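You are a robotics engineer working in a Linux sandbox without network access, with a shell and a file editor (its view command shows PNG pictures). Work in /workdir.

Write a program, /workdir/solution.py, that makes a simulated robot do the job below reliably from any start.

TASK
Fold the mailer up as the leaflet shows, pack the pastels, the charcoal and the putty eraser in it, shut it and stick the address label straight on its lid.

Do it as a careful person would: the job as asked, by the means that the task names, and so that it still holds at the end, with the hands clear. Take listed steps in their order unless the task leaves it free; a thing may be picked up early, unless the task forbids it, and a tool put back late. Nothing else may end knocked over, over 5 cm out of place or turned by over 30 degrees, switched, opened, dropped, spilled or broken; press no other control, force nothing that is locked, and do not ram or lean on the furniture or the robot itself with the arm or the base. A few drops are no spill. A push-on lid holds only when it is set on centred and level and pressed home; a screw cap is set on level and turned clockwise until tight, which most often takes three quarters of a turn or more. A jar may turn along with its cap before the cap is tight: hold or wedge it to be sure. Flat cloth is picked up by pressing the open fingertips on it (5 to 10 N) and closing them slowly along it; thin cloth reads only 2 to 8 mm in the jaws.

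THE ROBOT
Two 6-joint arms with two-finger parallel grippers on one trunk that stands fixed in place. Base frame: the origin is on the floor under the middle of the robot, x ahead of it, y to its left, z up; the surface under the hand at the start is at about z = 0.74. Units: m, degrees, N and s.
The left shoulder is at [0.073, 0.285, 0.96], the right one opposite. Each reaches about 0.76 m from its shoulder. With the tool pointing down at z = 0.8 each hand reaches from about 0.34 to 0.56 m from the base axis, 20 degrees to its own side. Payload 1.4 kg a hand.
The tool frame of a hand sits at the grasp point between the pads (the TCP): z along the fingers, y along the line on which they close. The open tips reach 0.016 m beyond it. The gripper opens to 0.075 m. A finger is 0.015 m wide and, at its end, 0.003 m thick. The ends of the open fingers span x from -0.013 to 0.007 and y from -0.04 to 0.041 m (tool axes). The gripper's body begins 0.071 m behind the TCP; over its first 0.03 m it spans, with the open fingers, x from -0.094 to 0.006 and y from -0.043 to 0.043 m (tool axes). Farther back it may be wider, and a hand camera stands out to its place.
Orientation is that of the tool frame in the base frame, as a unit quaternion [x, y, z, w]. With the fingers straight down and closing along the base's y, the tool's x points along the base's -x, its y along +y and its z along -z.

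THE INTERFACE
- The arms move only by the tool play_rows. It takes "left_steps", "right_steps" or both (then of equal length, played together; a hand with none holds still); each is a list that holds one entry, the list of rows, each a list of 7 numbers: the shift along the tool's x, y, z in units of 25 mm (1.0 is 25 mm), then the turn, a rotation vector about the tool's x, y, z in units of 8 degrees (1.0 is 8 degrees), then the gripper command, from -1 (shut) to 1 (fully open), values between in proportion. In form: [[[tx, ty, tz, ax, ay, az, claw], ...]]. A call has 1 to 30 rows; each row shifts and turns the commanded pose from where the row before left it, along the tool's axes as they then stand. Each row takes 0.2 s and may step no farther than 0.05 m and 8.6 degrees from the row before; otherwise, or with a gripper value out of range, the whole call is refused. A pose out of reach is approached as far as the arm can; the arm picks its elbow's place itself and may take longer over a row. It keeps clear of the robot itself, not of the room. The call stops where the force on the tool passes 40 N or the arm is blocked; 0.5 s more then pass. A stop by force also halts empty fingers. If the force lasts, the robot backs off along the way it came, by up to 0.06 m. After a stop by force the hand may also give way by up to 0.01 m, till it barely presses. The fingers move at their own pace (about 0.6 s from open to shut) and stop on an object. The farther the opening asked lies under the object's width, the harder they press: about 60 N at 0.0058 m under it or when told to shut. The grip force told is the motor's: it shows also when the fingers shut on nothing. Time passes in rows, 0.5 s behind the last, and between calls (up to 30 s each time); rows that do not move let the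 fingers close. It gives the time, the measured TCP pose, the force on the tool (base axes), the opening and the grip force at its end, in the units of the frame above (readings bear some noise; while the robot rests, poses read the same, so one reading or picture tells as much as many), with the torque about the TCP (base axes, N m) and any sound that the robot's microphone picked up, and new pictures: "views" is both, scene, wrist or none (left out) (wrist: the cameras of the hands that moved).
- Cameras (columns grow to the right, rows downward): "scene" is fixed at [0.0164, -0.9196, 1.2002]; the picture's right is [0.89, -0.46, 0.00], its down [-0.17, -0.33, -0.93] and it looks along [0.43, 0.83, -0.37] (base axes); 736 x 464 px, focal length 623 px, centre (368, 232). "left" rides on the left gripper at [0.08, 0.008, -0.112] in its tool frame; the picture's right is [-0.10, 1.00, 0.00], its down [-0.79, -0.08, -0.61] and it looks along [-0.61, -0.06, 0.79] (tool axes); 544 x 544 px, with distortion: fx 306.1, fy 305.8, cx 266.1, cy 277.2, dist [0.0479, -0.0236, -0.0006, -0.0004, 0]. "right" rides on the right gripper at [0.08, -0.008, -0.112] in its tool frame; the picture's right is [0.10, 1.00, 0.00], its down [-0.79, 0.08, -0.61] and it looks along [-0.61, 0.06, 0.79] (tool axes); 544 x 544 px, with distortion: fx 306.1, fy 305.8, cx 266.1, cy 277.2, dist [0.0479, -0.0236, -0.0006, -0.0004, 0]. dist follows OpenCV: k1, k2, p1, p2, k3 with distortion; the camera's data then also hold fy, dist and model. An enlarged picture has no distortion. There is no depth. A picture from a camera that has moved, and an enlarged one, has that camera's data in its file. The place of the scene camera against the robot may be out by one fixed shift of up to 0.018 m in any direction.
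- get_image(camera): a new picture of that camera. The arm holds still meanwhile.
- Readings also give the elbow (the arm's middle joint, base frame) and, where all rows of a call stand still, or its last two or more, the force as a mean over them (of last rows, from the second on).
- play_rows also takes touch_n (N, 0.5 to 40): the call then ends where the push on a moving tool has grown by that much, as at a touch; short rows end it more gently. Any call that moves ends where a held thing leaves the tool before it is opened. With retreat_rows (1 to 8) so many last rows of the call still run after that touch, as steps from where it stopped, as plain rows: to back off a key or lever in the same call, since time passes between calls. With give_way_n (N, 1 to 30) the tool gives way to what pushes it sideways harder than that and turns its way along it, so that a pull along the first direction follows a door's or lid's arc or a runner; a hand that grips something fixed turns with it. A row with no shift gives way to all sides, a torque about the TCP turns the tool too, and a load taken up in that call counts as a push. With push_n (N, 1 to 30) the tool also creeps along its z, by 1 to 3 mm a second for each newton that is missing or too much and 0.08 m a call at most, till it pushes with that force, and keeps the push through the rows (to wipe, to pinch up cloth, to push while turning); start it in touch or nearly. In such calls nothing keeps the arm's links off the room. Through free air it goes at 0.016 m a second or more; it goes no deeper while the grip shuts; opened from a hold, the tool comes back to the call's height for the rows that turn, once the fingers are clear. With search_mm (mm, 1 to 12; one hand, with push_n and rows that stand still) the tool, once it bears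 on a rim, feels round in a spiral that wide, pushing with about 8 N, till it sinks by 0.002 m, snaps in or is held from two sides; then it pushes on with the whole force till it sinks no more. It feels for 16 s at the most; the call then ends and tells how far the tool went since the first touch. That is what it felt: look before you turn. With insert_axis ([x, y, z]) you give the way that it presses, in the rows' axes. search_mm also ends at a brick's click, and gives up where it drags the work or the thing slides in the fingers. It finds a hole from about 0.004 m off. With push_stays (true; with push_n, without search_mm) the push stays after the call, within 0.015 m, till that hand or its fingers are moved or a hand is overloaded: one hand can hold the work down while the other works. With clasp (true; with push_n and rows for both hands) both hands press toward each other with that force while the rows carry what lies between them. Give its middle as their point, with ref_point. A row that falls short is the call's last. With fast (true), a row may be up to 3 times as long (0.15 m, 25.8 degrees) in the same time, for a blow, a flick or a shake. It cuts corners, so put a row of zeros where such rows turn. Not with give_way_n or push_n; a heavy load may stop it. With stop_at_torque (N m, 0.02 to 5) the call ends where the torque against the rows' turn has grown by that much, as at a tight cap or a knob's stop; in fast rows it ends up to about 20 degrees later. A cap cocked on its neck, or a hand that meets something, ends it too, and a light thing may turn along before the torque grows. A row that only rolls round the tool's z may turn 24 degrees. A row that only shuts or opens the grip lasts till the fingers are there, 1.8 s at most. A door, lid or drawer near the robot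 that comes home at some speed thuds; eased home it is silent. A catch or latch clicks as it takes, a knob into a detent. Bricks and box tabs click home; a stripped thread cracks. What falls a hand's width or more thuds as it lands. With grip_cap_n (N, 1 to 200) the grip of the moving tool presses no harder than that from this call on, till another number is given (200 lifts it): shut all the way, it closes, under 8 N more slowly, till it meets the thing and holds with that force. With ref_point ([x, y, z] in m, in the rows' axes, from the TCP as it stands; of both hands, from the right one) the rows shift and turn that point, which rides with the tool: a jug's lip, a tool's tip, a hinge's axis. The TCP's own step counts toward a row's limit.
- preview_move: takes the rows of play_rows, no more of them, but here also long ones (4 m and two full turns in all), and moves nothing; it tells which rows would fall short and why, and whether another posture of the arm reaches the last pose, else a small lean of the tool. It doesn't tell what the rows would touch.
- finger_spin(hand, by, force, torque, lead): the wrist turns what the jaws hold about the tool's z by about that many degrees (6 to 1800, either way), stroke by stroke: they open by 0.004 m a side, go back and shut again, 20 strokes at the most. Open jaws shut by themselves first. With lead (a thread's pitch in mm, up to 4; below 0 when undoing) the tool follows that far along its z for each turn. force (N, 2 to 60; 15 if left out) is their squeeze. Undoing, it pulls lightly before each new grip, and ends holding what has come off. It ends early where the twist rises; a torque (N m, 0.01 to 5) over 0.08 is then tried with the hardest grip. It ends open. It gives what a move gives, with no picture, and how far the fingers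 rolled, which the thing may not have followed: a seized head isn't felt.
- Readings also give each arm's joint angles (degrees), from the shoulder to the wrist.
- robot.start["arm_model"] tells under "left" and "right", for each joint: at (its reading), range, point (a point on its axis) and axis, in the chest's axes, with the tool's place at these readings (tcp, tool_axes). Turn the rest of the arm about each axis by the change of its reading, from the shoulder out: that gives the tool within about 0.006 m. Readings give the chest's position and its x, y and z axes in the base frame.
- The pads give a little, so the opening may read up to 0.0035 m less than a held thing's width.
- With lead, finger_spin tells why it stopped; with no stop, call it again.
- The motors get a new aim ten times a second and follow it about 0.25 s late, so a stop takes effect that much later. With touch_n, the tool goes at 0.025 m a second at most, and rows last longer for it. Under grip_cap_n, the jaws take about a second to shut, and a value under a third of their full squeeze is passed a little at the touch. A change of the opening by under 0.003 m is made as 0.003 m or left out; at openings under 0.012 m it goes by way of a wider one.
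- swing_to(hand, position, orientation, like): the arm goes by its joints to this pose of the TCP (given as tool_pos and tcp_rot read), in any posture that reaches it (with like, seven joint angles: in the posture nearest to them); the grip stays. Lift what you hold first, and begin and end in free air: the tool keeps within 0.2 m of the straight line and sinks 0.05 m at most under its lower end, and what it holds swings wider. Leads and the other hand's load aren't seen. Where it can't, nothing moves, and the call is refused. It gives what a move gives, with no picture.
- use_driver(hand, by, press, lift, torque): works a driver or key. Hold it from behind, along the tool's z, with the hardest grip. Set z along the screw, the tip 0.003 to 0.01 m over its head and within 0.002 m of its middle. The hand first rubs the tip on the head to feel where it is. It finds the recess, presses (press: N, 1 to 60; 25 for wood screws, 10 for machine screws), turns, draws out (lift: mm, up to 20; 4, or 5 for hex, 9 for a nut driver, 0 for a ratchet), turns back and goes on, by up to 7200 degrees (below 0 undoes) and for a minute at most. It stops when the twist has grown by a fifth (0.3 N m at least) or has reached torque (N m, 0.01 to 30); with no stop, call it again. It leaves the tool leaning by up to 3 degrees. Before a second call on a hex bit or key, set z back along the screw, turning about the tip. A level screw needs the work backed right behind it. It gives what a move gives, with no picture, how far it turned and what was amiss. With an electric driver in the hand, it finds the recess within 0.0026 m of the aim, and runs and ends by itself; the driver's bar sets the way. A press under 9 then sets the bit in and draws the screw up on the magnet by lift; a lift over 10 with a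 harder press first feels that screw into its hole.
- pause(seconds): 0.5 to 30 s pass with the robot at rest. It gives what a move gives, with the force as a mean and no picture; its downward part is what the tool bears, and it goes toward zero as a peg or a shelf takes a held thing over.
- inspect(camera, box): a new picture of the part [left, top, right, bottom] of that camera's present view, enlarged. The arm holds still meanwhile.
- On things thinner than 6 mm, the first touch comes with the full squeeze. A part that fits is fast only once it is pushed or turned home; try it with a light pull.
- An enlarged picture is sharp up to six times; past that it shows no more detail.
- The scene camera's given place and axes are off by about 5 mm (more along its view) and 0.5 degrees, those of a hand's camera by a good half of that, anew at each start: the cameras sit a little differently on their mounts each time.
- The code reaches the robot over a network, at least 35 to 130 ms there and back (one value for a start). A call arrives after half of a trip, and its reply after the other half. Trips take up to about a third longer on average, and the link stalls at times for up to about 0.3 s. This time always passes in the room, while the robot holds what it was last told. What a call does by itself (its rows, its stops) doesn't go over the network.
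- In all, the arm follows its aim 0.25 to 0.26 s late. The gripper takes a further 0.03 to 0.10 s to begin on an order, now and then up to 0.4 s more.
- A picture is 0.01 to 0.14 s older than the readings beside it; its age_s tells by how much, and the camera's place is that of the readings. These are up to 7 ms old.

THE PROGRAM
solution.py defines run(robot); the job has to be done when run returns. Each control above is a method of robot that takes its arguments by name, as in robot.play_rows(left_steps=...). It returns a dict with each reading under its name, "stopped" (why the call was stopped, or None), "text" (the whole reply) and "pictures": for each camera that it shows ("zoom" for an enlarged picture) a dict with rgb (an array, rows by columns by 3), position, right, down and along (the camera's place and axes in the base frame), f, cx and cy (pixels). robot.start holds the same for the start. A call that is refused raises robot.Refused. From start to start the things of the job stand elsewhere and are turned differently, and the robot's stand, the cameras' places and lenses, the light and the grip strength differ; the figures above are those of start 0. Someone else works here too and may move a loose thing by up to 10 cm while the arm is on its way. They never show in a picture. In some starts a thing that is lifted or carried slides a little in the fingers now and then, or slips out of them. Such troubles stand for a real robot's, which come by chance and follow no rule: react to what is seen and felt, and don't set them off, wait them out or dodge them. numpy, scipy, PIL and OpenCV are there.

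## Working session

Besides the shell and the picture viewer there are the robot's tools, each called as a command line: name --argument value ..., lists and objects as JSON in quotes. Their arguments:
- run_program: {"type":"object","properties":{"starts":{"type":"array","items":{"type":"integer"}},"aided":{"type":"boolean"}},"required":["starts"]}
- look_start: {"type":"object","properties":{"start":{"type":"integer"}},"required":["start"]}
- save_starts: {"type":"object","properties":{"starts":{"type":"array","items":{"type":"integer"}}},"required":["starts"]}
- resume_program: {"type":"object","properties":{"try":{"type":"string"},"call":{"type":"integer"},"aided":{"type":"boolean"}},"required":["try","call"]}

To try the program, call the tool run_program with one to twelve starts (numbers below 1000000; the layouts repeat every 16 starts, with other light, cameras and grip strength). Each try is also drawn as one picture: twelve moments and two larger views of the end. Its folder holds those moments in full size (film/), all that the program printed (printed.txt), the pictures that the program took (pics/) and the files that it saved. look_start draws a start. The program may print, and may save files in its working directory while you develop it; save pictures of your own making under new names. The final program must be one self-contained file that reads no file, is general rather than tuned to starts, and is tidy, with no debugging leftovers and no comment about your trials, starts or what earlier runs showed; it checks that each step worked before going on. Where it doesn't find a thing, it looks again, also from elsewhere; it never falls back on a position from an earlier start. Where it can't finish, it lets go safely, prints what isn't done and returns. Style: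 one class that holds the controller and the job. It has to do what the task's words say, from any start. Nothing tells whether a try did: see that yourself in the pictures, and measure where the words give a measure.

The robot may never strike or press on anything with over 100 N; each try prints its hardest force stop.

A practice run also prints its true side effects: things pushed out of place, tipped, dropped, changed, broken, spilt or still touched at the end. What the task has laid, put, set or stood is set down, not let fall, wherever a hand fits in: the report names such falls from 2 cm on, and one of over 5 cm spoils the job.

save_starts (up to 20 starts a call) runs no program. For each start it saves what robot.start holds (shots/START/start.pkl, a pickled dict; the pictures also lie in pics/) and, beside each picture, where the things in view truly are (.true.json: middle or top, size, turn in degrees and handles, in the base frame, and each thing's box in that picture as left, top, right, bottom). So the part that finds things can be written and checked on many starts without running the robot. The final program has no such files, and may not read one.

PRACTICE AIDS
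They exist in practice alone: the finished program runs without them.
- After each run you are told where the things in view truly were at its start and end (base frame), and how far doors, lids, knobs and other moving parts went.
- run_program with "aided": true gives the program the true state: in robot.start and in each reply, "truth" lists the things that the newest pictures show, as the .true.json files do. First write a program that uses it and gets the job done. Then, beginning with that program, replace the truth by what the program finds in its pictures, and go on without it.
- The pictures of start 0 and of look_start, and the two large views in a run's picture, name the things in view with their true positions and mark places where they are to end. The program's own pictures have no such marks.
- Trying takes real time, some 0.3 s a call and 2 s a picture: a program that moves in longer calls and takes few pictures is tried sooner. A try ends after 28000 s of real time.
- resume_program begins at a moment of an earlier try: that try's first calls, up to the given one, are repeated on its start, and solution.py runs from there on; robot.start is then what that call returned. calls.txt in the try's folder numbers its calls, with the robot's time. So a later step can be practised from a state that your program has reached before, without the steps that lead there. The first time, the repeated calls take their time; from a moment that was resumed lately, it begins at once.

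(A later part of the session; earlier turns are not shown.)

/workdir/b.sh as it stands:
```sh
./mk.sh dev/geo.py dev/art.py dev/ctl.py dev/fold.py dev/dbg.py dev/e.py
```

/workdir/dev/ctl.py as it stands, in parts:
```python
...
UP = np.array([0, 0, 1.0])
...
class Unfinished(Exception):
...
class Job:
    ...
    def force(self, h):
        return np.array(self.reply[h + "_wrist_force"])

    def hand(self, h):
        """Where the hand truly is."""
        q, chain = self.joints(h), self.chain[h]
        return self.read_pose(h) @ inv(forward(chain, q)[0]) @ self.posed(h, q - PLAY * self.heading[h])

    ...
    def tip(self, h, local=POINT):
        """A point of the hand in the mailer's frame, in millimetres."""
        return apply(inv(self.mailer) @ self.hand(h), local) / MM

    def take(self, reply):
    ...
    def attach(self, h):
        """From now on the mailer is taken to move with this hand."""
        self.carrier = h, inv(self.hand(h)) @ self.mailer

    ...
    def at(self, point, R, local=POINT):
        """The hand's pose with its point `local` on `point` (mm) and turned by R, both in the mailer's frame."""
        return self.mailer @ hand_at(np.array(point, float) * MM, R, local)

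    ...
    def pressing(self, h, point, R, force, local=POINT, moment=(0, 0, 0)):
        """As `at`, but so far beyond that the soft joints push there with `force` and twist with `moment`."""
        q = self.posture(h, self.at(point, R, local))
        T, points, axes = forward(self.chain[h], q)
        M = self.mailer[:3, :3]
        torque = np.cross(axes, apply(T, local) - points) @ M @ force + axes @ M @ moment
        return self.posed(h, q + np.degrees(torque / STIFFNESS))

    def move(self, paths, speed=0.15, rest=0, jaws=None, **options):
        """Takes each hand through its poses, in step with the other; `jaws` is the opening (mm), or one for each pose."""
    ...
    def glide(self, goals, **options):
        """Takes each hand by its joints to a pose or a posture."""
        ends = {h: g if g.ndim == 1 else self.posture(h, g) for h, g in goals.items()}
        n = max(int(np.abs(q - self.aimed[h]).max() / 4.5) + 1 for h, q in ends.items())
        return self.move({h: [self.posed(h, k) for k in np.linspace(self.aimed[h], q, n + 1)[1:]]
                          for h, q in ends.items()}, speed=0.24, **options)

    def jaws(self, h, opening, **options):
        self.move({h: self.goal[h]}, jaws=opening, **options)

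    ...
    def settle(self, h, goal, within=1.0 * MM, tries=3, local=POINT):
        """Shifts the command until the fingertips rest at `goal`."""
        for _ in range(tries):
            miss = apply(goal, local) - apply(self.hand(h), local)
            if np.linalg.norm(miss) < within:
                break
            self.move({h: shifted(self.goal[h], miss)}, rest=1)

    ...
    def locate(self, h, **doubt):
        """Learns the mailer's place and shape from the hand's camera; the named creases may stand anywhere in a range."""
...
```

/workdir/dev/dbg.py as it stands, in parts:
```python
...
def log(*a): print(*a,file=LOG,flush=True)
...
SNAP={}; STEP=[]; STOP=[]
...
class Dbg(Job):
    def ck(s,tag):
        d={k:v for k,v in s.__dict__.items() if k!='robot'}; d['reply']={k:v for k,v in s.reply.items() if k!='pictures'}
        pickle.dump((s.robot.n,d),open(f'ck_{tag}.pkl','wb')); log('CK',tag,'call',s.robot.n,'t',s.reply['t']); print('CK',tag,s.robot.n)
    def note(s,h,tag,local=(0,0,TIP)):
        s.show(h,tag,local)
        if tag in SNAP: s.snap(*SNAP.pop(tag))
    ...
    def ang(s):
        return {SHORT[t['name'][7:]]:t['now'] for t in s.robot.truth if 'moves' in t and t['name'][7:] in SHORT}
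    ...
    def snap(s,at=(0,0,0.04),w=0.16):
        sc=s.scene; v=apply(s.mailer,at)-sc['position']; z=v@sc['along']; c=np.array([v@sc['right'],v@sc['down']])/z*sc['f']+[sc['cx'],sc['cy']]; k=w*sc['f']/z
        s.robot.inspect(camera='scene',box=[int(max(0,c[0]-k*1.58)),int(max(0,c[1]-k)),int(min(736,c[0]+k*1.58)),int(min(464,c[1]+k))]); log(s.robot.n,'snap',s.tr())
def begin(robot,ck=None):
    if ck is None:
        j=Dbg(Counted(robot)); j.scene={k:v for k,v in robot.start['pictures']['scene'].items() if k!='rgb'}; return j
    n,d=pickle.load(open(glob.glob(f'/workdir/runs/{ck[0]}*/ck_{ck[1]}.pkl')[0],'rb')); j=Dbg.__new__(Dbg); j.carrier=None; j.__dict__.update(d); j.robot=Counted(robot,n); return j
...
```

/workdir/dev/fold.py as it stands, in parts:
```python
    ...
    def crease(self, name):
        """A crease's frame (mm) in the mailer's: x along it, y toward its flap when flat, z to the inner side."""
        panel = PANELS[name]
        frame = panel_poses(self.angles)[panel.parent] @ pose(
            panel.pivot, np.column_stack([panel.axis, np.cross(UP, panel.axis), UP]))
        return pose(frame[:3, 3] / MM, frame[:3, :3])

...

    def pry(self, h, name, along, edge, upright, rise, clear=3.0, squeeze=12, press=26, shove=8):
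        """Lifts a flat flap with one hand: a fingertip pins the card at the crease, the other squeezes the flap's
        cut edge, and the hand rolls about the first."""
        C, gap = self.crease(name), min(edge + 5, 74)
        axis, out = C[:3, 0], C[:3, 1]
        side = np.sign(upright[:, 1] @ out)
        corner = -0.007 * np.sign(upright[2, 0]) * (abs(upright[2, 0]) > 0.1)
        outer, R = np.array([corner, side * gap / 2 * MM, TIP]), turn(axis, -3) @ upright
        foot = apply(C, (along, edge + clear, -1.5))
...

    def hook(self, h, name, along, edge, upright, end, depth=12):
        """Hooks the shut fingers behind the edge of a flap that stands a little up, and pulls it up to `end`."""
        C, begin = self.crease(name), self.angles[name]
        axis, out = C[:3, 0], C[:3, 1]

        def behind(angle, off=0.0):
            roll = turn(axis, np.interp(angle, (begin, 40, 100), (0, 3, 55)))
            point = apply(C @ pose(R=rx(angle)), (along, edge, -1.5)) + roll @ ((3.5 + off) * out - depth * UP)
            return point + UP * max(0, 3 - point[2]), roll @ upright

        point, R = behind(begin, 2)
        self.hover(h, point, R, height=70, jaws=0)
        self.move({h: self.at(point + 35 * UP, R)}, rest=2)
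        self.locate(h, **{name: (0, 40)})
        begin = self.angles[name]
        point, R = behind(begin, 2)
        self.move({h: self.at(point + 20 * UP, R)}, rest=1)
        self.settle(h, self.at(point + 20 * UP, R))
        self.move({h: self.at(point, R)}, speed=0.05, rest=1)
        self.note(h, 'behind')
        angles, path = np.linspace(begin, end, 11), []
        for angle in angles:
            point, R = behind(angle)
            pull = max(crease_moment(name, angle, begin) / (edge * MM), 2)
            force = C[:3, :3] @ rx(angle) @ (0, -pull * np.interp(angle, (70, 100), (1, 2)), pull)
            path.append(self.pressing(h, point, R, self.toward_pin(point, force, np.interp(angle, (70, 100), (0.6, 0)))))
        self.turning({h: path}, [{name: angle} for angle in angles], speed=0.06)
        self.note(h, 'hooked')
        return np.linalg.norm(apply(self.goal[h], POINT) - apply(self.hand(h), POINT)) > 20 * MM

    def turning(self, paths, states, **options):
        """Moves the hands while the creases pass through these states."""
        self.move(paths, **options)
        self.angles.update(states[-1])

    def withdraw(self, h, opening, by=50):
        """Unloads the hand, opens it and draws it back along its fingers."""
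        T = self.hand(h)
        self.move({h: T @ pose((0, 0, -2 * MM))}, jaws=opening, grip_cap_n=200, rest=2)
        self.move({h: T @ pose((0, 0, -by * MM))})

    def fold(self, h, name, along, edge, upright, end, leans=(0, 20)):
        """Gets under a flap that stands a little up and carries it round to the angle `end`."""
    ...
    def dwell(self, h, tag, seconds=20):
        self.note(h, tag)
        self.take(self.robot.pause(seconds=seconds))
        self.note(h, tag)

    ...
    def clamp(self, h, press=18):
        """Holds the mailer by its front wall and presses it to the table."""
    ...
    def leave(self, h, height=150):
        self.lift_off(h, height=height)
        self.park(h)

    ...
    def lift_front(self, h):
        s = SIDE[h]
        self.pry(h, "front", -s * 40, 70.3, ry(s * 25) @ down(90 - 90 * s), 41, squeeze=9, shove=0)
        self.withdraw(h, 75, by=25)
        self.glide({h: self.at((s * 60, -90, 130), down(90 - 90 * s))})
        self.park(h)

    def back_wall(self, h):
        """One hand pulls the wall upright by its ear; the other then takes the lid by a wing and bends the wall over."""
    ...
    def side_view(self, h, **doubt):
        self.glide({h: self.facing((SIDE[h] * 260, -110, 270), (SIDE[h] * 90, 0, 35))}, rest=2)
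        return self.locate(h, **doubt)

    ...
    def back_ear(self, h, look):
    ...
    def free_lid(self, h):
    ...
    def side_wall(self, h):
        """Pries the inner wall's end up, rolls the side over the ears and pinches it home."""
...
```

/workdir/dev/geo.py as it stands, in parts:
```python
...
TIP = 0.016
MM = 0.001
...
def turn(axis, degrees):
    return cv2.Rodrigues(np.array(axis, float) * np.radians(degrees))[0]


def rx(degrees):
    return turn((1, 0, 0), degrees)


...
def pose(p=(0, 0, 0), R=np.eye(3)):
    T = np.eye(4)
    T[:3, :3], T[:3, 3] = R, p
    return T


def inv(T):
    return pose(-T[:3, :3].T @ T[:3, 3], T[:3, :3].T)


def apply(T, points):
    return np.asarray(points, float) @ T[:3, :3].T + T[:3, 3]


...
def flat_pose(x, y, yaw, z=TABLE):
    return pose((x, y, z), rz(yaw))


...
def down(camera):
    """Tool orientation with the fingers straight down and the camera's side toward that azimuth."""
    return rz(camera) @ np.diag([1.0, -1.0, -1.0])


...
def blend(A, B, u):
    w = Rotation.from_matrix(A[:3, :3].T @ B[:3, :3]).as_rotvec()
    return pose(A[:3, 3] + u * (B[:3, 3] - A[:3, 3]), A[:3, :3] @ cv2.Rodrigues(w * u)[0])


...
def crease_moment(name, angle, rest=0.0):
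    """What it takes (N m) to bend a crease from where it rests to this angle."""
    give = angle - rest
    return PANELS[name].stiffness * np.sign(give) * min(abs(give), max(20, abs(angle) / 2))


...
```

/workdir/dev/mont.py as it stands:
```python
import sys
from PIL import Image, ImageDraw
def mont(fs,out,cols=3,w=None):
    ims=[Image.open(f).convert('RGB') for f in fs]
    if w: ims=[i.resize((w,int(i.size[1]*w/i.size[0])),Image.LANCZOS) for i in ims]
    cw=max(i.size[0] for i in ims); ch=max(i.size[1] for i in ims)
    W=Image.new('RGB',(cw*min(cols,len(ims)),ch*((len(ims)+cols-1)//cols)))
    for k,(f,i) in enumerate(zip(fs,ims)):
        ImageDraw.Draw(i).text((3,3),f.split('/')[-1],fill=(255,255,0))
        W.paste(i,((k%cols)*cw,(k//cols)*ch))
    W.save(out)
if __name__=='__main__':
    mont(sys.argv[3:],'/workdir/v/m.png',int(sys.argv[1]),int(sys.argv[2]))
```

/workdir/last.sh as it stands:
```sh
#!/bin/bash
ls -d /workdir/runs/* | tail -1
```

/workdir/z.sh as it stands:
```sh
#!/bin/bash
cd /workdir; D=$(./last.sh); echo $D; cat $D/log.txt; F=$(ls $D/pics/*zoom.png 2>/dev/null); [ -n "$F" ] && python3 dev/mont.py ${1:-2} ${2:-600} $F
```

```bash
cd /workdir && ./z.sh 2 600
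```

```text
/workdir/runs/050_start13
118 SEE l 0.89/131 mv 0.6,1.9,0.2 err 0,6,-0 
122 over l p -108.3,129.8,7.0 d 1,1,-3 F -1,-3,2 g73 
123 down l p -107.1,128.0,-4.0 d 11,1,-18 F 1,-2,25 g73 
125 pinned l p -107.6,61.1,-1.9 d 9,-27,-13 F 0,2,25 g60 M(0.366,0.043,0.741,-90.0,t0) 
126 pried l p -107.7,59.3,-3.1 d 1,-39,-23 F -1,3,15 g52 
126 held l p -107.2,84.0,13.5 d 0,-37,-27 F -1,3,15 g52 
127 held l p -107.3,84.4,14.1 d 0,-37,-28 F -2,3,14 g52 
132 SEE l 0.88/281 mv 1.2,-0.6,0.1 err 2,5,-1 back=0
137 behind l p -117.9,130.0,6.1 d 2,2,-3 F -0,-1,2 g0 M(0.365,0.044,0.742,-89.0,t0) 
138 hooked l p -123.4,21.8,22.7 d -9,-20,-22 F -3,1,11 g0 fearL=113
141 alone l p -123.3,23.1,23.9 d -9,-22,-23 F -2,2,11 g0 
143 astride r p 78.9,40.8,125.7 d -3,1,-0 F 1,-2,2 g75 
144 pinched r p 78.4,41.3,125.1 d -2,0,0 F 1,-4,1 g0 
148 has it r p 92.2,3.7,101.5 d 1,-4,-3 F 1,-1,2 g0 fearL=103 front=86
149 bent r p 103.8,-61.9,59.8 d -3,7,3 F -1,3,-1 g0 
150 bent r p 102.4,-58.0,60.6 d -2,3,2 F -1,4,-2 g0 
151 propped r p 90.7,77.2,101.5 d -1,-2,1 F 2,-8,1 g0 
CK back call 151 t 400.5
153 SEE l 0.28/261 mv -23.8,-1.3,1.4 err -22,5,1 bearL=-41 front=82(86) back=103(-0) lid=-19(0)
155 behind l p -138.7,82.6,40.5 d 5,3,-2 F 0,0,2 g0 
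156 miss -13 l p -64.0,42.5,52.5 d 1,5,0 F -0,-2,2 g0 
156 bent l p -64.0,42.5,52.5 d 1,5,0 F -0,-2,2 g0 
157 snap 
158 bent l p -64.4,43.0,52.4 d 2,4,1 F -2,-3,2 g0 
160 let go l p -151.8,13.3,72.7 d 3,-6,-2 F 1,3,-1 g0 
163 SEE l 0.28/254 mv -28.0,-1.6,1.2 err -26,4,1 bearL=-45 front=82(86) fearR=94(99) back=110(-0) lid=-26(0)
CK bear call 164 t 446.2
166 freed r p 187.5,78.6,133.7 d -3,2,3 F -0,6,-0 g75 
169 SEE r 0.49/349 mv -0.7,-0.8,0.0 err 1,4,-1 back=23 lid=-36
171 astride r p 48.8,-58.8,48.8 d -4,-2,-1 F 2,1,2 g45 
172 pinched r p 47.1,-58.2,48.7 d -2,-2,-1 F 3,-1,1 g3 M(0.368,0.044,0.742,-89.0,t0) front=89
174 clamped r p 48.3,-57.5,45.6 d 18,-14,-12 F 0,2,19 g3 M(0.367,0.044,0.742,-89.0,t0) front=88
CK clamp call 174 t 463.8
177 SEE l 0.70/124 mv -4.9,5.8,0.3 err -1,6,-1 bearL=84(0)
179 over l p -246.9,-7.9,6.8 d 1,1,-2 F -0,-1,2 g73 
180 down l p -250.7,-14.7,-2.2 d -4,-14,-7 F 3,-1,24 g72 
182 pinned l p -183.0,-14.6,0.3 d 16,-14,-5 F -5,-2,25 g58 
183 pried l p -181.0,-14.4,-1.2 d 27,-7,-19 F -0,0,24 g52 
183 held l p -202.5,-7.1,18.5 d 24,-9,-22 F -0,0,24 g52 
184 held l p -202.3,-8.0,18.7 d 23,-8,-22 F -0,0,24 g52 
188 SEE l 0.48/193 mv -0.2,-2.7,-0.0 err -1,4,-1 innerL=0
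192 behind l p -251.1,-7.9,5.3 d 4,3,0 F -1,-1,-2 g0 
194 forked l p -87.3,-11.3,15.7 d 2,3,0 F -2,-3,1 g31 
195 squeezed l p -94.1,-10.6,14.4 d -1,3,1 F 4,1,2 g2 M(0.367,0.045,0.742,-89.0,t0) fearL=90
197 slid l p -94.6,-14.1,11.2 d -8,-12,-8 F -0,-0,20 g3 front=90
205 pressed l p -89.1,-15.5,58.6 d 5,-1,-2 F -1,-0,2 g0 M(0.367,0.044,0.741,-89.0,t0) 
208 SEE l 0.35/370 mv -4.9,-3.3,-0.1 err -5,4,-1 innerL=92(0) topL=88(-0) fearL=105(91) outerL=90(0) bearL=81(0) back=71(-0)
210 snap M(0.367,0.044,0.742,-89.0,t0) 
CK side call 210 t 540.5
```

```bash
cd /workdir && for r in 033 036 037 038 039 040 041 042 043 044 045 046 047 048; do for d in runs/${r}_*; do [ -f $d/log.txt ] && grep -q pinned $d/log.txt && { echo $d; grep -E " (over|down|pinned|pried) " $d/log.txt | grep -B2 -A1 pinned | grep -v '^--'; }; done; done
```

```text
runs/033_start13
51 over l p -40.4,-133.1,6.6 d 1,2,-0 F 2,2,-2 g74 
52 down l p -46.7,-134.3,-4.1 d -13,-8,-6 F -2,-4,19 g74 
53 pinned l p -47.0,-61.3,-0.4 d -13,-11,-8 F -1,-4,17 g66 M(0.362,0.039,0.742,-92.0,t0) 
54 pried l p -47.3,-58.5,0.4 d -7,29,-24 F 2,1,27 g66 front=41
65 over l p -104.8,131.3,6.0 d 4,-1,-2 F -3,-6,1 g75 front=18
66 down l p -104.8,128.5,-4.0 d 15,0,-18 F -1,-2,24 g75 
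67 pinned l p -104.3,62.0,-0.9 d 14,-3,-17 F 1,1,22 g66 M(0.365,0.04,0.742,-93.0,t0) 
68 pried l p -103.9,57.4,-4.7 d -4,-40,-42 F -2,4,17 g56 M(0.363,0.04,0.742,-93.0,t0) back=13 bearL=1 lid=-1
runs/036_start13
75 over l p -107.6,129.6,6.7 d 5,0,-2 F -2,-5,2 g75 
76 down l p -107.5,128.7,-4.5 d 16,-0,-18 F -1,-5,25 g74 
77 pinned l p -107.4,62.6,-1.8 d 15,-2,-16 F 1,1,24 g63 M(0.368,0.044,0.741,-93.0,t0) 
78 pried l p -109.4,57.3,-2.6 d 4,-37,-24 F -2,-1,26 g63 back=37 bearL=-3
runs/037_start13
69 over l p -108.2,129.2,6.3 d 4,2,-2 F -1,0,2 g75 M(0.366,0.043,0.741,-93.0,t0) 
70 down l p -107.5,128.0,-4.1 d 15,1,-18 F -2,-7,25 g74 
71 pinned l p -107.5,64.9,-1.2 d 14,-3,-17 F 0,0,24 g63 M(0.367,0.042,0.741,-93.0,t0) 
72 pried l p -110.0,59.3,-2.1 d 4,-36,-25 F -1,-2,26 g62 back=37 bearL=-3
runs/040_start13
182 over r p 247.0,-5.5,6.7 d -3,-1,1 F 1,-3,1 g73 
183 down r p 249.0,-9.6,-3.6 d 6,-12,-5 F 1,0,18 g73 
184 pinned r p 176.6,-9.7,-1.4 d 6,-12,-7 F 1,-2,21 g71 
185 pried r p 169.2,-9.8,-4.8 d -12,-2,-10 F 0,-0,18 g54 
runs/041_start13
122 over l p -108.4,131.0,6.7 d 2,0,-2 F -3,-5,1 g73 
123 down l p -107.0,128.8,-4.0 d 12,1,-18 F -2,-5,25 g73 
124 pinned l p -108.1,60.0,-1.6 d 10,-30,-12 F 0,4,24 g61 M(0.366,0.043,0.741,-90.0,t0) 
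125 pried l p -109.6,57.8,-0.8 d 3,-38,-25 F -1,-1,25 g60 back=38 bearL=-4
runs/042_start13
175 over l p -248.3,-6.4,6.9 d 0,2,-2 F -0,3,-1 g73 back=80 lid=-21
176 down l p -247.9,-5.3,2.7 d 0,0,0 F -0,1,3 g73 
177 pinned l p -182.9,-5.1,5.7 d 0,0,0 F 0,3,1 g58 
178 pried l p -182.7,-4.9,6.1 d 0,0,0 F -1,-3,1 g55 
runs/043_start13
174 over l p -246.1,-7.8,6.4 d 2,2,-2 F -1,2,-3 g73 M(0.344,0.035,0.742,-87.0,t0) back=86 lid=-27 outerR=0
175 down l p -250.7,-13.9,-1.6 d -4,-12,-6 F 1,-1,19 g73 
176 pinned l p -175.1,-15.9,0.6 d 17,-9,-1 F -8,-3,25 g69 M(0.343,0.036,0.742,-87.0,t0) back=85 lid=-25
177 pried l p -172.9,-16.0,0.6 d 18,-7,-12 F -1,-1,22 g66 innerL=33
runs/045_start13
122 over l p -108.1,130.4,7.3 d 1,1,-3 F -2,-5,1 g73 
123 down l p -107.6,128.0,-4.2 d 12,1,-18 F -2,-6,25 g73 
124 pinned l p -107.8,60.6,-1.6 d 9,-30,-12 F 1,6,25 g59 M(0.366,0.043,0.741,-90.0,t0) 
125 pried l p -108.8,59.9,-2.5 d 2,-40,-24 F -1,4,15 g56 
184 over l p -246.8,-8.0,6.8 d 3,1,0 F 0,3,-3 g73 
185 down l p -249.8,-13.9,-1.8 d -3,-14,-7 F 1,-1,20 g72 
186 pinned l p -176.6,-15.6,0.9 d 17,-13,-4 F -8,0,16 g65 
187 pried l p -174.7,-16.4,1.3 d 26,-6,-20 F -2,-0,24 g64 innerL=40
runs/046_start13
184 over l p -246.8,-7.1,7.1 d 4,1,1 F -0,1,-3 g73 
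185 down l p -249.2,-14.5,-1.9 d -3,-14,-7 F 3,-3,23 g72 
187 pinned l p -175.2,-16.0,0.9 d 14,-12,-5 F -6,-2,21 g67 
188 pried l p -173.5,-16.2,0.5 d 26,-6,-19 F -1,-0,25 g65 innerL=40
```

```bash
cd /workdir
cat > dev/e.py <<'EOF'
def trial(j,h,name,along,edge,upright,bias,shove,cap,first=False,press=28,rise=11):
    C,gap=j.crease(name),min(edge+6,74); axis,out=C[:3,0],C[:3,1]; side=np.sign(upright[:,1]@out)
    corner=-0.007*np.sign(upright[2,0])*(abs(upright[2,0])>0.1)
    outer,R=np.array([corner,side*gap/2*MM,TIP]),turn(axis,-2.4)@upright
    foot=apply(C,(along,edge+2.5,-1.5))
    if first:
        j.glide({h:j.at(foot+100*UP,rx(15)@R,outer)},jaws=gap); j.move({h:j.at(foot+30*UP,R,outer)},rest=2); j.locate(h)
    over=j.at(foot+7*UP,R,outer); j.move({h:over},rest=1,jaws=gap); j.settle(h,over,local=outer)
    middle=outer*(1,0,1); spot=apply(inv(j.mailer)@j.goal[h],middle)/MM*(1,1,0)+1.5*UP
    def st(tag):
        M=j.mailer[:3,:3].T; T=inv(j.mailer)@j.hand(h); g=j.gap(h); F=M@j.force(h); tq=M@np.array(j.reply[h+'_ft_torque'])
        o=(apply(T,(corner,side*g/2,TIP))/MM-C[:3,3])@out; roll=np.degrees(np.arcsin(side*T[2,1]))
        return f"{tag} g{g*1000:.1f} o{o:.1f} r{roll:.1f} Fo{F@out:.0f} Fz{F[2]:.0f} T{tq@axis:.2f} S{j.reply[h+'_finger_force']:.0f}"
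    j.move({h:[j.at(spot,R,middle),j.pressing(h,spot,R,-press*UP-shove*out,moment=bias*axis,local=middle)]},speed=0.03,rest=1); a=st('down')
    j.jaws(h,gap-20,grip_cap_n=cap,rest=6); b=st('| sq')
    inner=np.array([corner,-side*j.gap(h)/2,TIP]); pin=j.tip(h,inner)*(1,1,0)+3*UP
    P=[j.pressing(h,pin,turn(axis,t)@R,-press*UP,inner,crease_moment(name,t)*axis) for t in (0,rise)]
    j.move({h:[blend(j.goal[h],P[0],u) for u in np.linspace(0,1,9)[1:]]+[blend(P[0],P[1],u) for u in np.linspace(0,1,5)[1:]]},rest=2,speed=0.06)
    log(name,bias,shove,cap,':',a,b,st('| up'),'ang %.0f'%j.ang()[name])
    j.move({h:j.hand(h)@pose((0,0,-3*MM))},jaws=gap,grip_cap_n=200,rest=2); j.move({h:j.at(foot+20*UP,R,outer)})
def exp(robot):
    j=begin(robot,('041_start13','fears')); j.robot.truth=robot.start['truth']
    j.home=flat_pose(0.367,0.04,-90); h,g='left','right'; s=-1
    for i,(b,sh,c) in enumerate(((0.2,0,9),(0.6,0,9),(1.0,0,9),(1.4,0,9),(1.8,0,9),(1.0,5,9),(1.6,5,9),(0.6,0,6),(1.0,0,13))):
        trial(j,h,'back',s*108,67.6,down(90-90*s),b,sh,c,i==0)
    j.leave(h)
    for i,(b,sh,c) in enumerate(((0.2,0,9),(0.6,0,9),(1.0,0,9),(1.4,0,9),(1.8,0,9),(1.0,5,9),(1.6,5,9))):
        trial(j,h,'innerL',-8,68,rx(20)@down(-90),b,sh,c,i==0)
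EOF
./b.sh
```

```text
built
```

resume_program --try "041_start13" --call 115 --aided true

```text
start 13: the program ran to its end; ended at 602 s after 142 calls; force stops 0; side effects: kit mailer front is still touched; picture: runs/051_start13/film.png
truly, at the start (base frame, m): mailer middle [0.376, 0.023, 0.741], turned -99.0 degrees; pastels middle [0.502, -0.299, 0.757], turned -73.0 degrees; mailer inside top [0.38, 0.023, 0.743], turned -99.0 degrees; charcoal middle [0.429, -0.317, 0.756], turned -79.0 degrees; putty eraser middle [0.369, -0.342, 0.756], turned -68.0 degrees; label middle [0.398, 0.38, 0.815], turned -90.0 degrees; mailer front wall middle [0.283, 0.038, 0.741], turned to 0.0 degrees (shut 90.0, open 0.0); mailer right inner wall middle [0.343, -0.185, 0.741], turned to 0.0 degrees (shut 90.0, open 0.0); mailer right wall top middle [0.349, -0.147, 0.741], turned to 0.0 degrees (shut 90.0, open 0.0); mailer left front ear middle [0.303, 0.158, 0.741], turned to -0.0 degrees (shut 90.0, open 0.0); mailer right outer wall middle [0.355, -0.109, 0.741], turned to -0.0 degrees (shut 90.0, open 0.0); mailer right front ear middle [0.265, -0.082, 0.741], turned to -0.0 degrees (shut 90.0, open 0.0); picking board middle [0.439, -0.315, 0.744], turned -76.0 degrees; mailer left outer wall middle [0.397, 0.156, 0.741], turned to -0.0 degrees (shut 90.0, open 0.0); mailer right back ear middle [0.449, -0.111, 0.741], turned to 0.0 degrees (shut 90.0, open 0.0); mailer left wall top middle [0.403, 0.194, 0.741], turned to 0.0 degrees (shut 90.0, open 0.0)
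truly, at the end (base frame, m): mailer middle [0.368, 0.045, 0.742], turned -90.0 degrees; pastels middle [0.502, -0.299, 0.757], turned -73.0 degrees; mailer inside top [0.372, 0.044, 0.743], turned -90.0 degrees; charcoal middle [0.429, -0.317, 0.756], turned -79.0 degrees; putty eraser middle [0.369, -0.342, 0.756], turned -68.0 degrees; label middle [0.398, 0.38, 0.815], turned -90.0 degrees; mailer left inner wall middle [0.37, 0.256, 0.742], turned to 0.9 degrees (shut 90.0, open 0.0); mailer right front ear middle [0.334, -0.046, 0.776], turned to 98.5 degrees (shut 90.0, open 0.0); mailer left wall top middle [0.369, 0.217, 0.742], turned to -0.3 degrees (shut 90.0, open 0.0); mailer front wall middle [0.308, 0.045, 0.777], turned to 88.3 degrees (shut 90.0, open 0.0); mailer left outer wall middle [0.369, 0.179, 0.742], turned to 0.0 degrees (shut 90.0, open 0.0); mailer right outer wall middle [0.368, -0.089, 0.742], turned to 0.0 degrees (shut 90.0, open 0.0); mailer left front ear middle [0.335, 0.134, 0.776], turned to 103.2 degrees (shut 90.0, open 0.0); label feeder middle [0.424, 0.38, 0.777], turned -90.0 degrees; mailer left back ear middle [0.462, 0.165, 0.742], turned to 1.3 degrees (shut 90.0, open 0.0); mailer right wall top middle [0.367, -0.128, 0.742], turned to 0.0 degrees (shut 90.0, open 0.0)
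truly, parts that move: mailer front wall turns from 90 (shut) to 0 (open) degrees: 0 at the start, 0 to 88.7 on the way, 88.3 at the end; mailer right inner wall turns from 90 (shut) to 0 (open) degrees: 0 at the start, 0 to 0 on the way, -0 at the end; mailer right wall top turns from 90 (shut) to 0 (open) degrees: 0 at the start, 0 to 0.1 on the way, 0 at the end; mailer left front ear turns from 90 (shut) to 0 (open) degrees: -0 at the start, -0 to 103.3 on the way, 103.2 at the end; mailer right outer wall turns from 90 (shut) to 0 (open) degrees: -0 at the start, -0 to -0 on the way, 0 at the end; mailer right front ear turns from 90 (shut) to 0 (open) degrees: -0 at the start, -0 to 98.6 on the way, 98.5 at the end; mailer left outer wall turns from 90 (shut) to 0 (open) degrees: -0 at the start, -0 to -0 on the way, 0 at the end; mailer right back ear turns from 90 (shut) to 0 (open) degrees: 0 at the start, 0 to 0 on the way, -0 at the end
```

```bash
cd /workdir && ./z.sh 2 600
```

```text
/workdir/runs/051_start13
118 SEE l 0.88/123 mv 0.6,2.0,0.2 err 0,6,-0 
back 0.2 0 9 : down g72.6 o68.5 r-2.7 Fo-3 Fz25 T1.02 S0 | sq g66.3 o65.4 r-2.7 Fo3 Fz24 T-0.37 S7 | up g66.1 o63.6 r8.0 Fo2 Fz25 T-0.93 S6 ang 10
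back 0.6 0 9 : down g73.0 o69.6 r-2.4 Fo-5 Fz24 T0.62 S0 | sq g68.8 o66.7 r-2.4 Fo2 Fz25 T-0.21 S10 | up g68.4 o63.4 r8.2 Fo1 Fz24 T-0.94 S8 ang 12
back 1.0 0 9 : down g73.2 o71.9 r-2.1 Fo-1 Fz26 T0.14 S0 | sq g69.0 o68.7 r-2.4 Fo-5 Fz25 T0.04 S7 | up g68.2 o64.2 r7.7 Fo2 Fz26 T-1.00 S10 ang 11
back 1.4 0 9 : down g73.3 o74.0 r-1.7 Fo-1 Fz24 T-0.81 S0 | sq g66.7 o68.4 r-2.2 Fo2 Fz25 T-0.89 S11 | up g66.1 o63.5 r8.0 Fo2 Fz25 T-0.96 S9 ang 12
back 1.8 0 9 : down g73.2 o74.5 r-0.8 Fo2 Fz25 T-0.94 S0 | sq g67.3 o69.3 r-1.4 Fo-3 Fz24 T-0.72 S11 | up g66.9 o63.7 r8.0 Fo1 Fz26 T-0.96 S9 ang 10
back 1.0 5 9 : down g73.5 o68.1 r-2.5 Fo-2 Fz26 T0.94 S0 | sq g69.9 o65.9 r-2.6 Fo1 Fz26 T-0.06 S8 | up g69.3 o63.5 r8.3 Fo3 Fz27 T-1.03 S6 ang 12
back 1.6 5 9 : down g73.2 o69.2 r-2.4 Fo-2 Fz27 T0.35 S0 | sq g71.2 o68.5 r-2.4 Fo-3 Fz26 T0.16 S6 | up g69.5 o64.1 r8.2 Fo3 Fz26 T-1.05 S9 ang 12
back 0.6 0 6 : down g73.0 o68.5 r-2.4 Fo-8 Fz25 T1.04 S0 | sq g71.1 o67.8 r-2.3 Fo2 Fz26 T-0.32 S6 | up g70.7 o63.8 r8.3 Fo3 Fz27 T-1.02 S4 ang 11
back 1.0 0 13 : down g73.5 o71.9 r-2.1 Fo2 Fz26 T-0.89 S0 | sq g69.2 o68.1 r-2.3 Fo-4 Fz26 T-0.38 S12 | up g68.8 o64.3 r7.9 Fo3 Fz26 T-1.01 S10 ang 12
198 SEE l 0.89/161 mv -0.7,0.7,-0.4 err -0,6,-1 
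innerL 0.2 0 9 : down g73.5 o72.8 r-1.4 Fo1 Fz26 T-0.24 S0 | sq g72.0 o71.2 r-1.4 Fo-0 Fz26 T-0.12 S8 | up g68.8 o68.7 r8.5 Fo1 Fz23 T-0.93 S7 ang 10
innerL 0.6 0 9 : down g73.7 o73.3 r-1.1 Fo-1 Fz27 T-0.38 S0 | sq g72.2 o72.8 r-1.3 Fo-1 Fz27 T-0.31 S8 | up g54.9 o58.2 r7.1 Fo-3 Fz16 T-0.58 S0 ang 1
innerL 1.0 0 9 : down g73.9 o73.1 r-1.0 Fo0 Fz27 T-0.99 S0 | sq g69.9 o70.9 r-1.0 Fo-0 Fz28 T-1.06 S11 | up g68.0 o69.1 r8.0 Fo1 Fz15 T-0.67 S8 ang 10
innerL 1.4 0 9 : down g74.3 o75.1 r-0.3 Fo-0 Fz26 T-1.13 S0 | sq g67.1 o71.3 r-0.3 Fo-1 Fz27 T-1.03 S12 | up g66.7 o68.9 r8.0 Fo0 Fz22 T-0.86 S8 ang 9
innerL 1.8 0 9 : down g73.7 o77.3 r-0.0 Fo-1 Fz26 T-1.17 S1 | sq g66.9 o72.0 r-0.5 Fo-6 Fz26 T-0.78 S8 | up g65.2 o69.2 r8.1 Fo1 Fz20 T-0.78 S10 ang 9
innerL 1.0 5 9 : down g73.9 o72.3 r-1.4 Fo1 Fz24 T-0.44 S0 | sq g69.3 o68.9 r-1.5 Fo-0 Fz26 T-0.07 S7 | up g66.9 o68.5 r9.1 Fo1 Fz21 T-0.83 S10 ang 11
innerL 1.6 5 9 : down g73.7 o73.1 r-1.1 Fo2 Fz27 T-0.90 S0 | sq g69.2 o70.0 r-1.3 Fo1 Fz27 T-0.52 S8 | up g66.7 o69.0 r8.6 Fo1 Fz23 T-0.93 S9 ang 10
```

```bash
cd /workdir
python3 - <<'EOF'
s=open('dev/fold.py').read()
a=s.index("    def pry("); b=s.index("    def hook(")
s=s[:a]+'''    def pry(self, h, name, along, edge, upright, rise, press=28):
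        """Lifts a flat flap with one hand: a fingertip pins the card at the crease, the other squeezes the flap's
        cut edge, and the hand rolls about the first."""
        C, gap = self.crease(name), min(edge + 6, 74)
        axis, out = C[:3, 0], C[:3, 1]
        side = np.sign(upright[:, 1] @ out)
        corner = -0.007 * np.sign(upright[2, 0]) * (abs(upright[2, 0]) > 0.1)
        outer, R = np.array([corner, side * gap / 2 * MM, TIP]), turn(axis, -2.4) @ upright
        middle, foot = outer * (1, 0, 1), apply(C, (along, edge + 2.5, -1.5))
        self.glide({h: self.at(foot + 100 * UP, rx(15) @ R, outer)}, jaws=gap)
        for bias in (1.2, 0.9, 1.5, 1.2, 0.6):
            self.move({h: self.at(foot + 30 * UP, R, outer)}, jaws=gap, rest=2)
            self.locate(h)
            over = self.at(foot + 7 * UP, R, outer)
            self.move({h: over}, rest=1)
            self.settle(h, over, local=outer)
            spot = apply(inv(self.mailer) @ self.goal[h], middle) / MM * (1, 1, 0) + 1.5 * UP
            self.move({h: [self.at(spot, R, middle)] + [self.pressing(h, spot, R, -press * UP, middle, moment * axis)
                                                        for moment in (0.3, bias)]}, speed=0.03, rest=1)
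            self.note(h, 'down', outer)
            self.jaws(h, gap - 20, grip_cap_n=9, rest=6)
            inner = np.array([corner, -side * self.gap(h) / 2, TIP])
            pin = self.tip(h, inner) * (1, 1, 0) + 3 * UP
            self.note(h, 'pinned', inner)
            if self.gap(h) > (edge - 6) * MM:
                angles = np.r_[0, 2, 4, np.linspace(0, rise, 7)[1:]]
                self.turning({h: [self.pressing(h, pin, turn(axis, angle) @ R, -press * UP, inner,
                                                crease_moment(name, angle) * axis) for angle in angles]},
                             [{name: angle} for angle in angles], speed=0.06, rest=1)
                self.note(h, 'pried', inner)
            if self.gap(h) > (edge - 8) * MM:
                self.dwell(h, 'held', 8)
                self.angles[name] = 15
                return
            self.angles[name] = 0
            self.withdraw(h, gap, by=25)
        raise Unfinished(f"the {name} flap can't be lifted")

'''+s[b:]
s=s.replace(", 41, squeeze=9, shove=0)",", 41)")
s=s.replace("""        self.note(h, tag)
        self.take(self.robot.pause(seconds=seconds))
""","""        self.take(self.robot.pause(seconds=seconds))
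""")
open('dev/fold.py','w').write(s)
EOF
cat > dev/e.py <<'EOF'
def exp(robot):
    j=begin(robot,('041_start13','fears')); j.robot.truth=robot.start['truth']
    j.home=flat_pose(0.367,0.04,-90); h,g='left','right'
    j.back_wall(h); j.attach(g); j.ck('back')
    if j.ang()['back']<70: return
    SNAP['bent']=((-0.06,0.05,0.05),0.14)
    j.back_ear(h,j.true_up); j.ck('bear')
    if j.ang()['bearL']<70: return
    j.free_lid(g); j.side_view(g,back=(50,115),lid=(-40,30)); j.clamp(g); j.ck('clamp')
    j.side_wall(h); j.snap(); j.ck('side')
EOF
./b.sh
```

```text
built
```

resume_program --try "041_start13" --call 115 --aided true

```text
start 13: the program ran to its end; ended at 451 s after 49 calls; force stops 0; side effects: kit mailer lid is still touched; kit mailer right dust is still touched; picture: runs/052_start13/film.png
truly, at the start (base frame, m): mailer middle [0.376, 0.023, 0.741], turned -99.0 degrees; pastels middle [0.502, -0.299, 0.757], turned -73.0 degrees; mailer inside top [0.38, 0.023, 0.743], turned -99.0 degrees; charcoal middle [0.429, -0.317, 0.756], turned -79.0 degrees; putty eraser middle [0.369, -0.342, 0.756], turned -68.0 degrees; label middle [0.398, 0.38, 0.815], turned -90.0 degrees; mailer front wall middle [0.283, 0.038, 0.741], turned to 0.0 degrees (shut 90.0, open 0.0); mailer right inner wall middle [0.343, -0.185, 0.741], turned to 0.0 degrees (shut 90.0, open 0.0); mailer right wall top middle [0.349, -0.147, 0.741], turned to 0.0 degrees (shut 90.0, open 0.0); mailer left front ear middle [0.303, 0.158, 0.741], turned to -0.0 degrees (shut 90.0, open 0.0); mailer right outer wall middle [0.355, -0.109, 0.741], turned to -0.0 degrees (shut 90.0, open 0.0); mailer right front ear middle [0.265, -0.082, 0.741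], turned to -0.0 degrees (shut 90.0, open 0.0); picking board middle [0.439, -0.315, 0.744], turned -76.0 degrees; mailer left outer wall middle [0.397, 0.156, 0.741], turned to -0.0 degrees (shut 90.0, open 0.0); mailer right back ear middle [0.449, -0.111, 0.741], turned to 0.0 degrees (shut 90.0, open 0.0); mailer left wall top middle [0.403, 0.194, 0.741], turned to 0.0 degrees (shut 90.0, open 0.0)
truly, at the end (base frame, m): mailer middle [0.35, 0.043, 0.742], turned -89.0 degrees; pastels middle [0.502, -0.299, 0.757], turned -73.0 degrees; mailer inside top [0.354, 0.044, 0.743], turned -89.0 degrees; charcoal middle [0.429, -0.317, 0.756], turned -79.0 degrees; putty eraser middle [0.369, -0.342, 0.756], turned -68.0 degrees; label middle [0.398, 0.38, 0.815], turned -90.0 degrees; mailer right lid wing middle [0.437, -0.069, 0.863], turned to 1.3 degrees (shut 90.0, open 0.0); mailer lid middle [0.437, 0.044, 0.863], turned to -30.1 degrees (shut 90.0, open 0.0); mailer right back ear middle [0.415, -0.077, 0.776], turned to -10.1 degrees (shut 90.0, open 0.0); mailer tuck flap middle [0.481, 0.045, 0.94], turned to -0.0 degrees (shut 90.0, open 0.0); mailer back wall middle [0.409, 0.044, 0.777], turned to 90.5 degrees (shut 90.0, open 0.0); mailer right front ear middle [0.317, -0.048, 0.776], turned to 98.5 degrees (shut 90.0, open 0.0); mailer right outer wall middle [0.351, -0.091, 0.742], turned to 0.3 degrees (shut 90.0, open 0.0); mailer right wall top middle [0.352, -0.129, 0.742], turned to 0.1 degrees (shut 90.0, open 0.0); mailer right inner wall middle [0.352, -0.168, 0.742], turned to -0.0 degrees (shut 90.0, open 0.0); mailer front wall middle [0.29, 0.043, 0.777], turned to 88.7 degrees (shut 90.0, open 0.0)
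truly, parts that move: mailer front wall turns from 90 (shut) to 0 (open) degrees: 0 at the start, 0 to 88.7 on the way, 88.7 at the end; mailer right inner wall turns from 90 (shut) to 0 (open) degrees: 0 at the start, 0 to 0 on the way, -0 at the end; mailer right wall top turns from 90 (shut) to 0 (open) degrees: 0 at the start, 0 to 0.1 on the way, 0.1 at the end; mailer left front ear turns from 90 (shut) to 0 (open) degrees: -0 at the start, -0 to 105.2 on the way, 103.1 at the end; mailer right outer wall turns from 90 (shut) to 0 (open) degrees: -0 at the start, -0 to 0.3 on the way, 0.3 at the end; mailer right front ear turns from 90 (shut) to 0 (open) degrees: -0 at the start, -0 to 98.6 on the way, 98.5 at the end; mailer left outer wall turns from 90 (shut) to 0 (open) degrees: -0 at the start, -0 to 1 on the way, -0 at the end; mailer right back ear turns from 90 (shut) to 0 (open) degrees: 0 at the start, -22.6 to 0 on the way, -10.1 at the end
CK back 148
CK bear 164
```

```bash
cd /workdir && ./z.sh 2 600
```

```text
/workdir/runs/052_start13
118 SEE l 0.86/123 mv 0.6,2.0,0.2 err 0,6,-0 
121 down l p -107.6,130.1,-3.9 d 12,18,-14 F -2,-11,24 g72 M(0.366,0.043,0.741,-90.0,t0) 
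122 pinned l p -107.4,59.0,-1.7 d 11,18,-18 F -0,-6,24 g68 
123 pried l p -109.9,54.6,-3.0 d 3,-39,-25 F -1,1,23 g64 back=37 bearL=4
124 held l p -109.7,82.4,16.2 d 3,-36,-30 F -1,0,24 g64 
129 SEE l 0.81/262 mv 2.2,-1.2,-0.1 err 3,4,-1 back=10
134 behind l p -117.6,128.7,5.8 d 2,2,-3 F 0,-0,2 g0 M(0.366,0.044,0.741,-89.0,t0) back=11 bearL=-1 lid=-2
135 hooked l p -118.6,52.5,59.8 d -13,-51,-59 F -2,2,16 g0 M(0.365,0.044,0.741,-89.0,t0) back=97 bearL=8
138 alone l p -119.1,52.7,59.7 d -13,-51,-59 F -3,0,17 g0 M(0.365,0.044,0.743,-89.0,t1) bearL=9 lid=-1 outerL=1
140 astride r p 76.3,39.1,126.3 d -0,3,-1 F 1,-1,2 g75 
141 pinched r p 76.1,40.7,125.5 d -0,1,-0 F 2,-4,2 g2 M(0.364,0.044,0.743,-90.0,t1) lid=1
145 has it r p 78.1,26.6,118.6 d 15,-26,-20 F 0,1,12 g2 M(0.358,0.046,0.742,-91.0,t0) back=102 lid=-8 wingR=-1
147 bent r p 79.8,-29.5,87.9 d 21,-26,-25 F 1,1,11 g2 M(0.351,0.043,0.741,-90.0,t0) back=146 bearR=-23 lid=-41 wingR=-0
148 propped r p 77.7,77.2,115.8 d 12,-2,-13 F -0,-5,5 g2 M(0.353,0.045,0.741,-90.0,t0) back=82 bearR=-10 lid=-20 wingR=1
CK back call 148 t 401.0
150 SEE l 0.86/272 mv -3.0,-15.1,-0.4 err 1,3,-1 bearL=-9 back=82 lid=-20
153 SEE l 0.85/277 mv -1.4,10.6,-0.1 err 1,1,-1 fearL=100(103) bearL=-9 back=91 lid=-30
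155 behind l p -133.2,87.5,42.8 d 4,3,-3 F -0,-2,2 g0 M(0.353,0.045,0.742,-90.0,t0) bearL=-10 lid=-30 outerL=0 wingL=-1
156 miss -12 l p -65.7,40.2,50.8 d 2,8,1 F -1,-4,3 g0 M(0.35,0.043,0.742,-89.0,t0) back=91 bearL=155 lid=-31
157 bent l p -66.0,41.4,50.7 d 2,6,1 F -1,-1,2 g0 
158 snap 
160 let go l p -151.8,10.5,71.7 d 4,-5,-3 F 0,3,-2 g0 bearL=93
163 SEE l 0.78/296 mv 0.8,-2.3,0.4 err 1,1,-1 bearL=94 back=91 lid=-31
CK bear call 164 t 450.6
EXC KeyError('bearL') ['exp:1269']
```

```bash
cd /workdir
cat > dev/e.py <<'EOF'
def exp(robot):
    j=begin(robot,('052_start13','bear')); j.robot.truth=robot.start['truth']
    h,g='left','right'
    j.free_lid(g); j.side_view(g,back=(50,115),lid=(-40,30)); j.clamp(g); j.ck('clamp')
    j.side_wall(h); j.snap(); j.ck('side')
    if j.ang().get('topL',90)<75: return
    j.clamp(h); j.back_ear(g,j.side_view); j.ck('bear2')
    j.side_wall(g); j.snap(); j.ck('tray')
EOF
./b.sh
```

```text
built
```

resume_program --try "052_start13" --call 164 --aided true

```text
start 13: the program ran to its end; ended at 544 s after 44 calls; force stops 0; side effects: none; picture: runs/053_start13/film.png
truly, at the start (base frame, m): mailer middle [0.376, 0.023, 0.741], turned -99.0 degrees; pastels middle [0.502, -0.299, 0.757], turned -73.0 degrees; mailer inside top [0.38, 0.023, 0.743], turned -99.0 degrees; charcoal middle [0.429, -0.317, 0.756], turned -79.0 degrees; putty eraser middle [0.369, -0.342, 0.756], turned -68.0 degrees; label middle [0.398, 0.38, 0.815], turned -90.0 degrees; mailer front wall middle [0.283, 0.038, 0.741], turned to 0.0 degrees (shut 90.0, open 0.0); mailer right inner wall middle [0.343, -0.185, 0.741], turned to 0.0 degrees (shut 90.0, open 0.0); mailer right wall top middle [0.349, -0.147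, 0.741], turned to 0.0 degrees (shut 90.0, open 0.0); mailer left front ear middle [0.303, 0.158, 0.741], turned to -0.0 degrees (shut 90.0, open 0.0); mailer right outer wall middle [0.355, -0.109, 0.741], turned to -0.0 degrees (shut 90.0, open 0.0); mailer right front ear middle [0.265, -0.082, 0.741], turned to -0.0 degrees (shut 90.0, open 0.0); picking board middle [0.439, -0.315, 0.744], turned -76.0 degrees; mailer left outer wall middle [0.397, 0.156, 0.741], turned to -0.0 degrees (shut 90.0, open 0.0); mailer right back ear middle [0.449, -0.111, 0.741], turned to 0.0 degrees (shut 90.0, open 0.0); mailer left wall top middle [0.403, 0.194, 0.741], turned to 0.0 degrees (shut 90.0, open 0.0)
truly, at the end (base frame, m): mailer middle [0.365, 0.037, 0.741], turned -91.0 degrees; pastels middle [0.502, -0.299, 0.757], turned -73.0 degrees; charcoal middle [0.429, -0.317, 0.756], turned -79.0 degrees; putty eraser middle [0.369, -0.342, 0.756], turned -68.0 degrees; label middle [0.398, 0.38, 0.815], turned -90.0 degrees; label feeder middle [0.424, 0.379, 0.777], turned -90.0 degrees; mailer left wall top middle [0.367, 0.181, 0.8], turned to 31.3 degrees (shut 90.0, open 0.0); mailer left inner wall middle [0.367, 0.151, 0.82], turned to 69.4 degrees (shut 90.0, open 0.0); picking board middle [0.439, -0.315, 0.744], turned -76.0 degrees; mailer left lid wing middle [0.467, 0.149, 0.861], turned to -1.1 degrees (shut 90.0, open 0.0); mailer left outer wall middle [0.367, 0.158, 0.769], turned to 50.7 degrees (shut 90.0, open 0.0); mailer left front ear middle [0.333, 0.133, 0.777], turned to 90.0 degrees (shut 90.0, open 0.0); mailer right inner wall middle [0.362, -0.174, 0.742], turned to -0.0 degrees (shut 90.0, open 0.0); mailer right wall top middle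 [0.362, -0.135, 0.742], turned to 0.1 degrees (shut 90.0, open 0.0); mailer right lid wing middle [0.462, -0.078, 0.861], turned to 1.3 degrees (shut 90.0, open 0.0); folded orange t-shirt middle [0.422, 0.585, 0.771], turned -89.0 degrees
truly, parts that move: mailer front wall turns from 90 (shut) to 0 (open) degrees: 0 at the start, 0 to 89 on the way, 87.9 at the end; mailer right inner wall turns from 90 (shut) to 0 (open) degrees: 0 at the start, 0 to 0 on the way, -0 at the end; mailer right wall top turns from 90 (shut) to 0 (open) degrees: 0 at the start, 0 to 0.1 on the way, 0.1 at the end; mailer left front ear turns from 90 (shut) to 0 (open) degrees: -0 at the start, -0 to 105.2 on the way, 90 at the end; mailer right outer wall turns from 90 (shut) to 0 (open) degrees: -0 at the start, -0 to 0.3 on the way, 0 at the end; mailer right front ear turns from 90 (shut) to 0 (open) degrees: -0 at the start, -0 to 98.6 on the way, 98.5 at the end; mailer left outer wall turns from 90 (shut) to 0 (open) degrees: -0 at the start, -0 to 90.4 on the way, 50.7 at the end; mailer right back ear turns from 90 (shut) to 0 (open) degrees: 0 at the start, -22.6 to 0 on the way, -10.1 at the end
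CK clamp 174
CK side 208
```

```bash
cd /workdir && ./z.sh 2 600
```

```text
/workdir/runs/053_start13
166 freed r p 172.7,88.4,150.0 d 3,1,-0 F 0,6,-1 g75 M(0.35,0.044,0.741,-89.0,t0) back=82 lid=-22
169 SEE r 0.76/266 mv -1.4,1.8,0.0 err 0,2,-1 front=81(89) back=81 lid=-22
171 astride r p 46.9,-65.9,47.9 d -2,-0,-1 F 1,0,3 g45 
172 pinched r p 45.4,-59.7,48.2 d -0,-0,-1 F 3,-4,2 g3 M(0.348,0.044,0.741,-90.0,t0) back=80
174 clamped r p 48.4,-60.5,45.5 d 18,-11,-12 F 2,-2,20 g3 M(0.364,0.04,0.741,-90.0,t0) 
CK clamp call 174 t 467.9
177 SEE l 0.96/138 mv -0.5,2.2,-1.1 err -1,5,-1 
180 down l p -250.6,-13.3,-2.3 d -23,-15,-3 F 3,-2,25 g74 M(0.364,0.04,0.742,-90.0,t0) 
181 pinned l p -177.8,-11.9,-0.7 d -23,-18,-12 F 4,-3,26 g71 
182 pried l p -175.0,-14.4,-1.7 d 27,-6,-19 F 0,-2,28 g64 bearL=99 innerL=40
183 held l p -201.7,-7.8,21.9 d 24,-6,-23 F 2,-1,28 g64 
187 SEE l 0.93/200 mv 0.0,-2.6,-0.1 err -1,3,-1 innerL=14
190 behind l p -252.2,-7.7,5.9 d 3,0,-2 F -0,-0,1 g0 M(0.364,0.04,0.741,-90.0,t0) back=79 innerL=16 topL=-1
192 forked l p -82.1,-6.9,17.7 d -5,-1,-2 F -1,-2,3 g32 M(0.365,0.037,0.741,-91.0,t0) bearL=90 fearL=93 innerL=100 outerL=89 topL=58
193 squeezed l p -92.5,-7.6,16.2 d -2,-0,-1 F 4,1,7 g8 M(0.365,0.037,0.742,-91.0,t0) back=81 fearL=90 innerL=121 outerL=90
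195 slid l p -93.5,-7.8,11.5 d -9,-15,-9 F 3,-2,18 g9 M(0.365,0.037,0.741,-91.0,t0) innerL=120 topL=60
203 pressed l p -97.5,-3.5,69.8 d 13,-13,-13 F -0,-1,27 g0 bearL=92 front=88 innerL=82 outerL=50 topL=36
206 SEE l 0.59/335 mv 3.6,0.7,-0.6 err 1,2,-1 innerL=92(69) topL=88(31) fearL=100(90) outerL=92(51)
208 snap bearL=93 innerL=69 topL=31
CK side call 208 t 544.0
```

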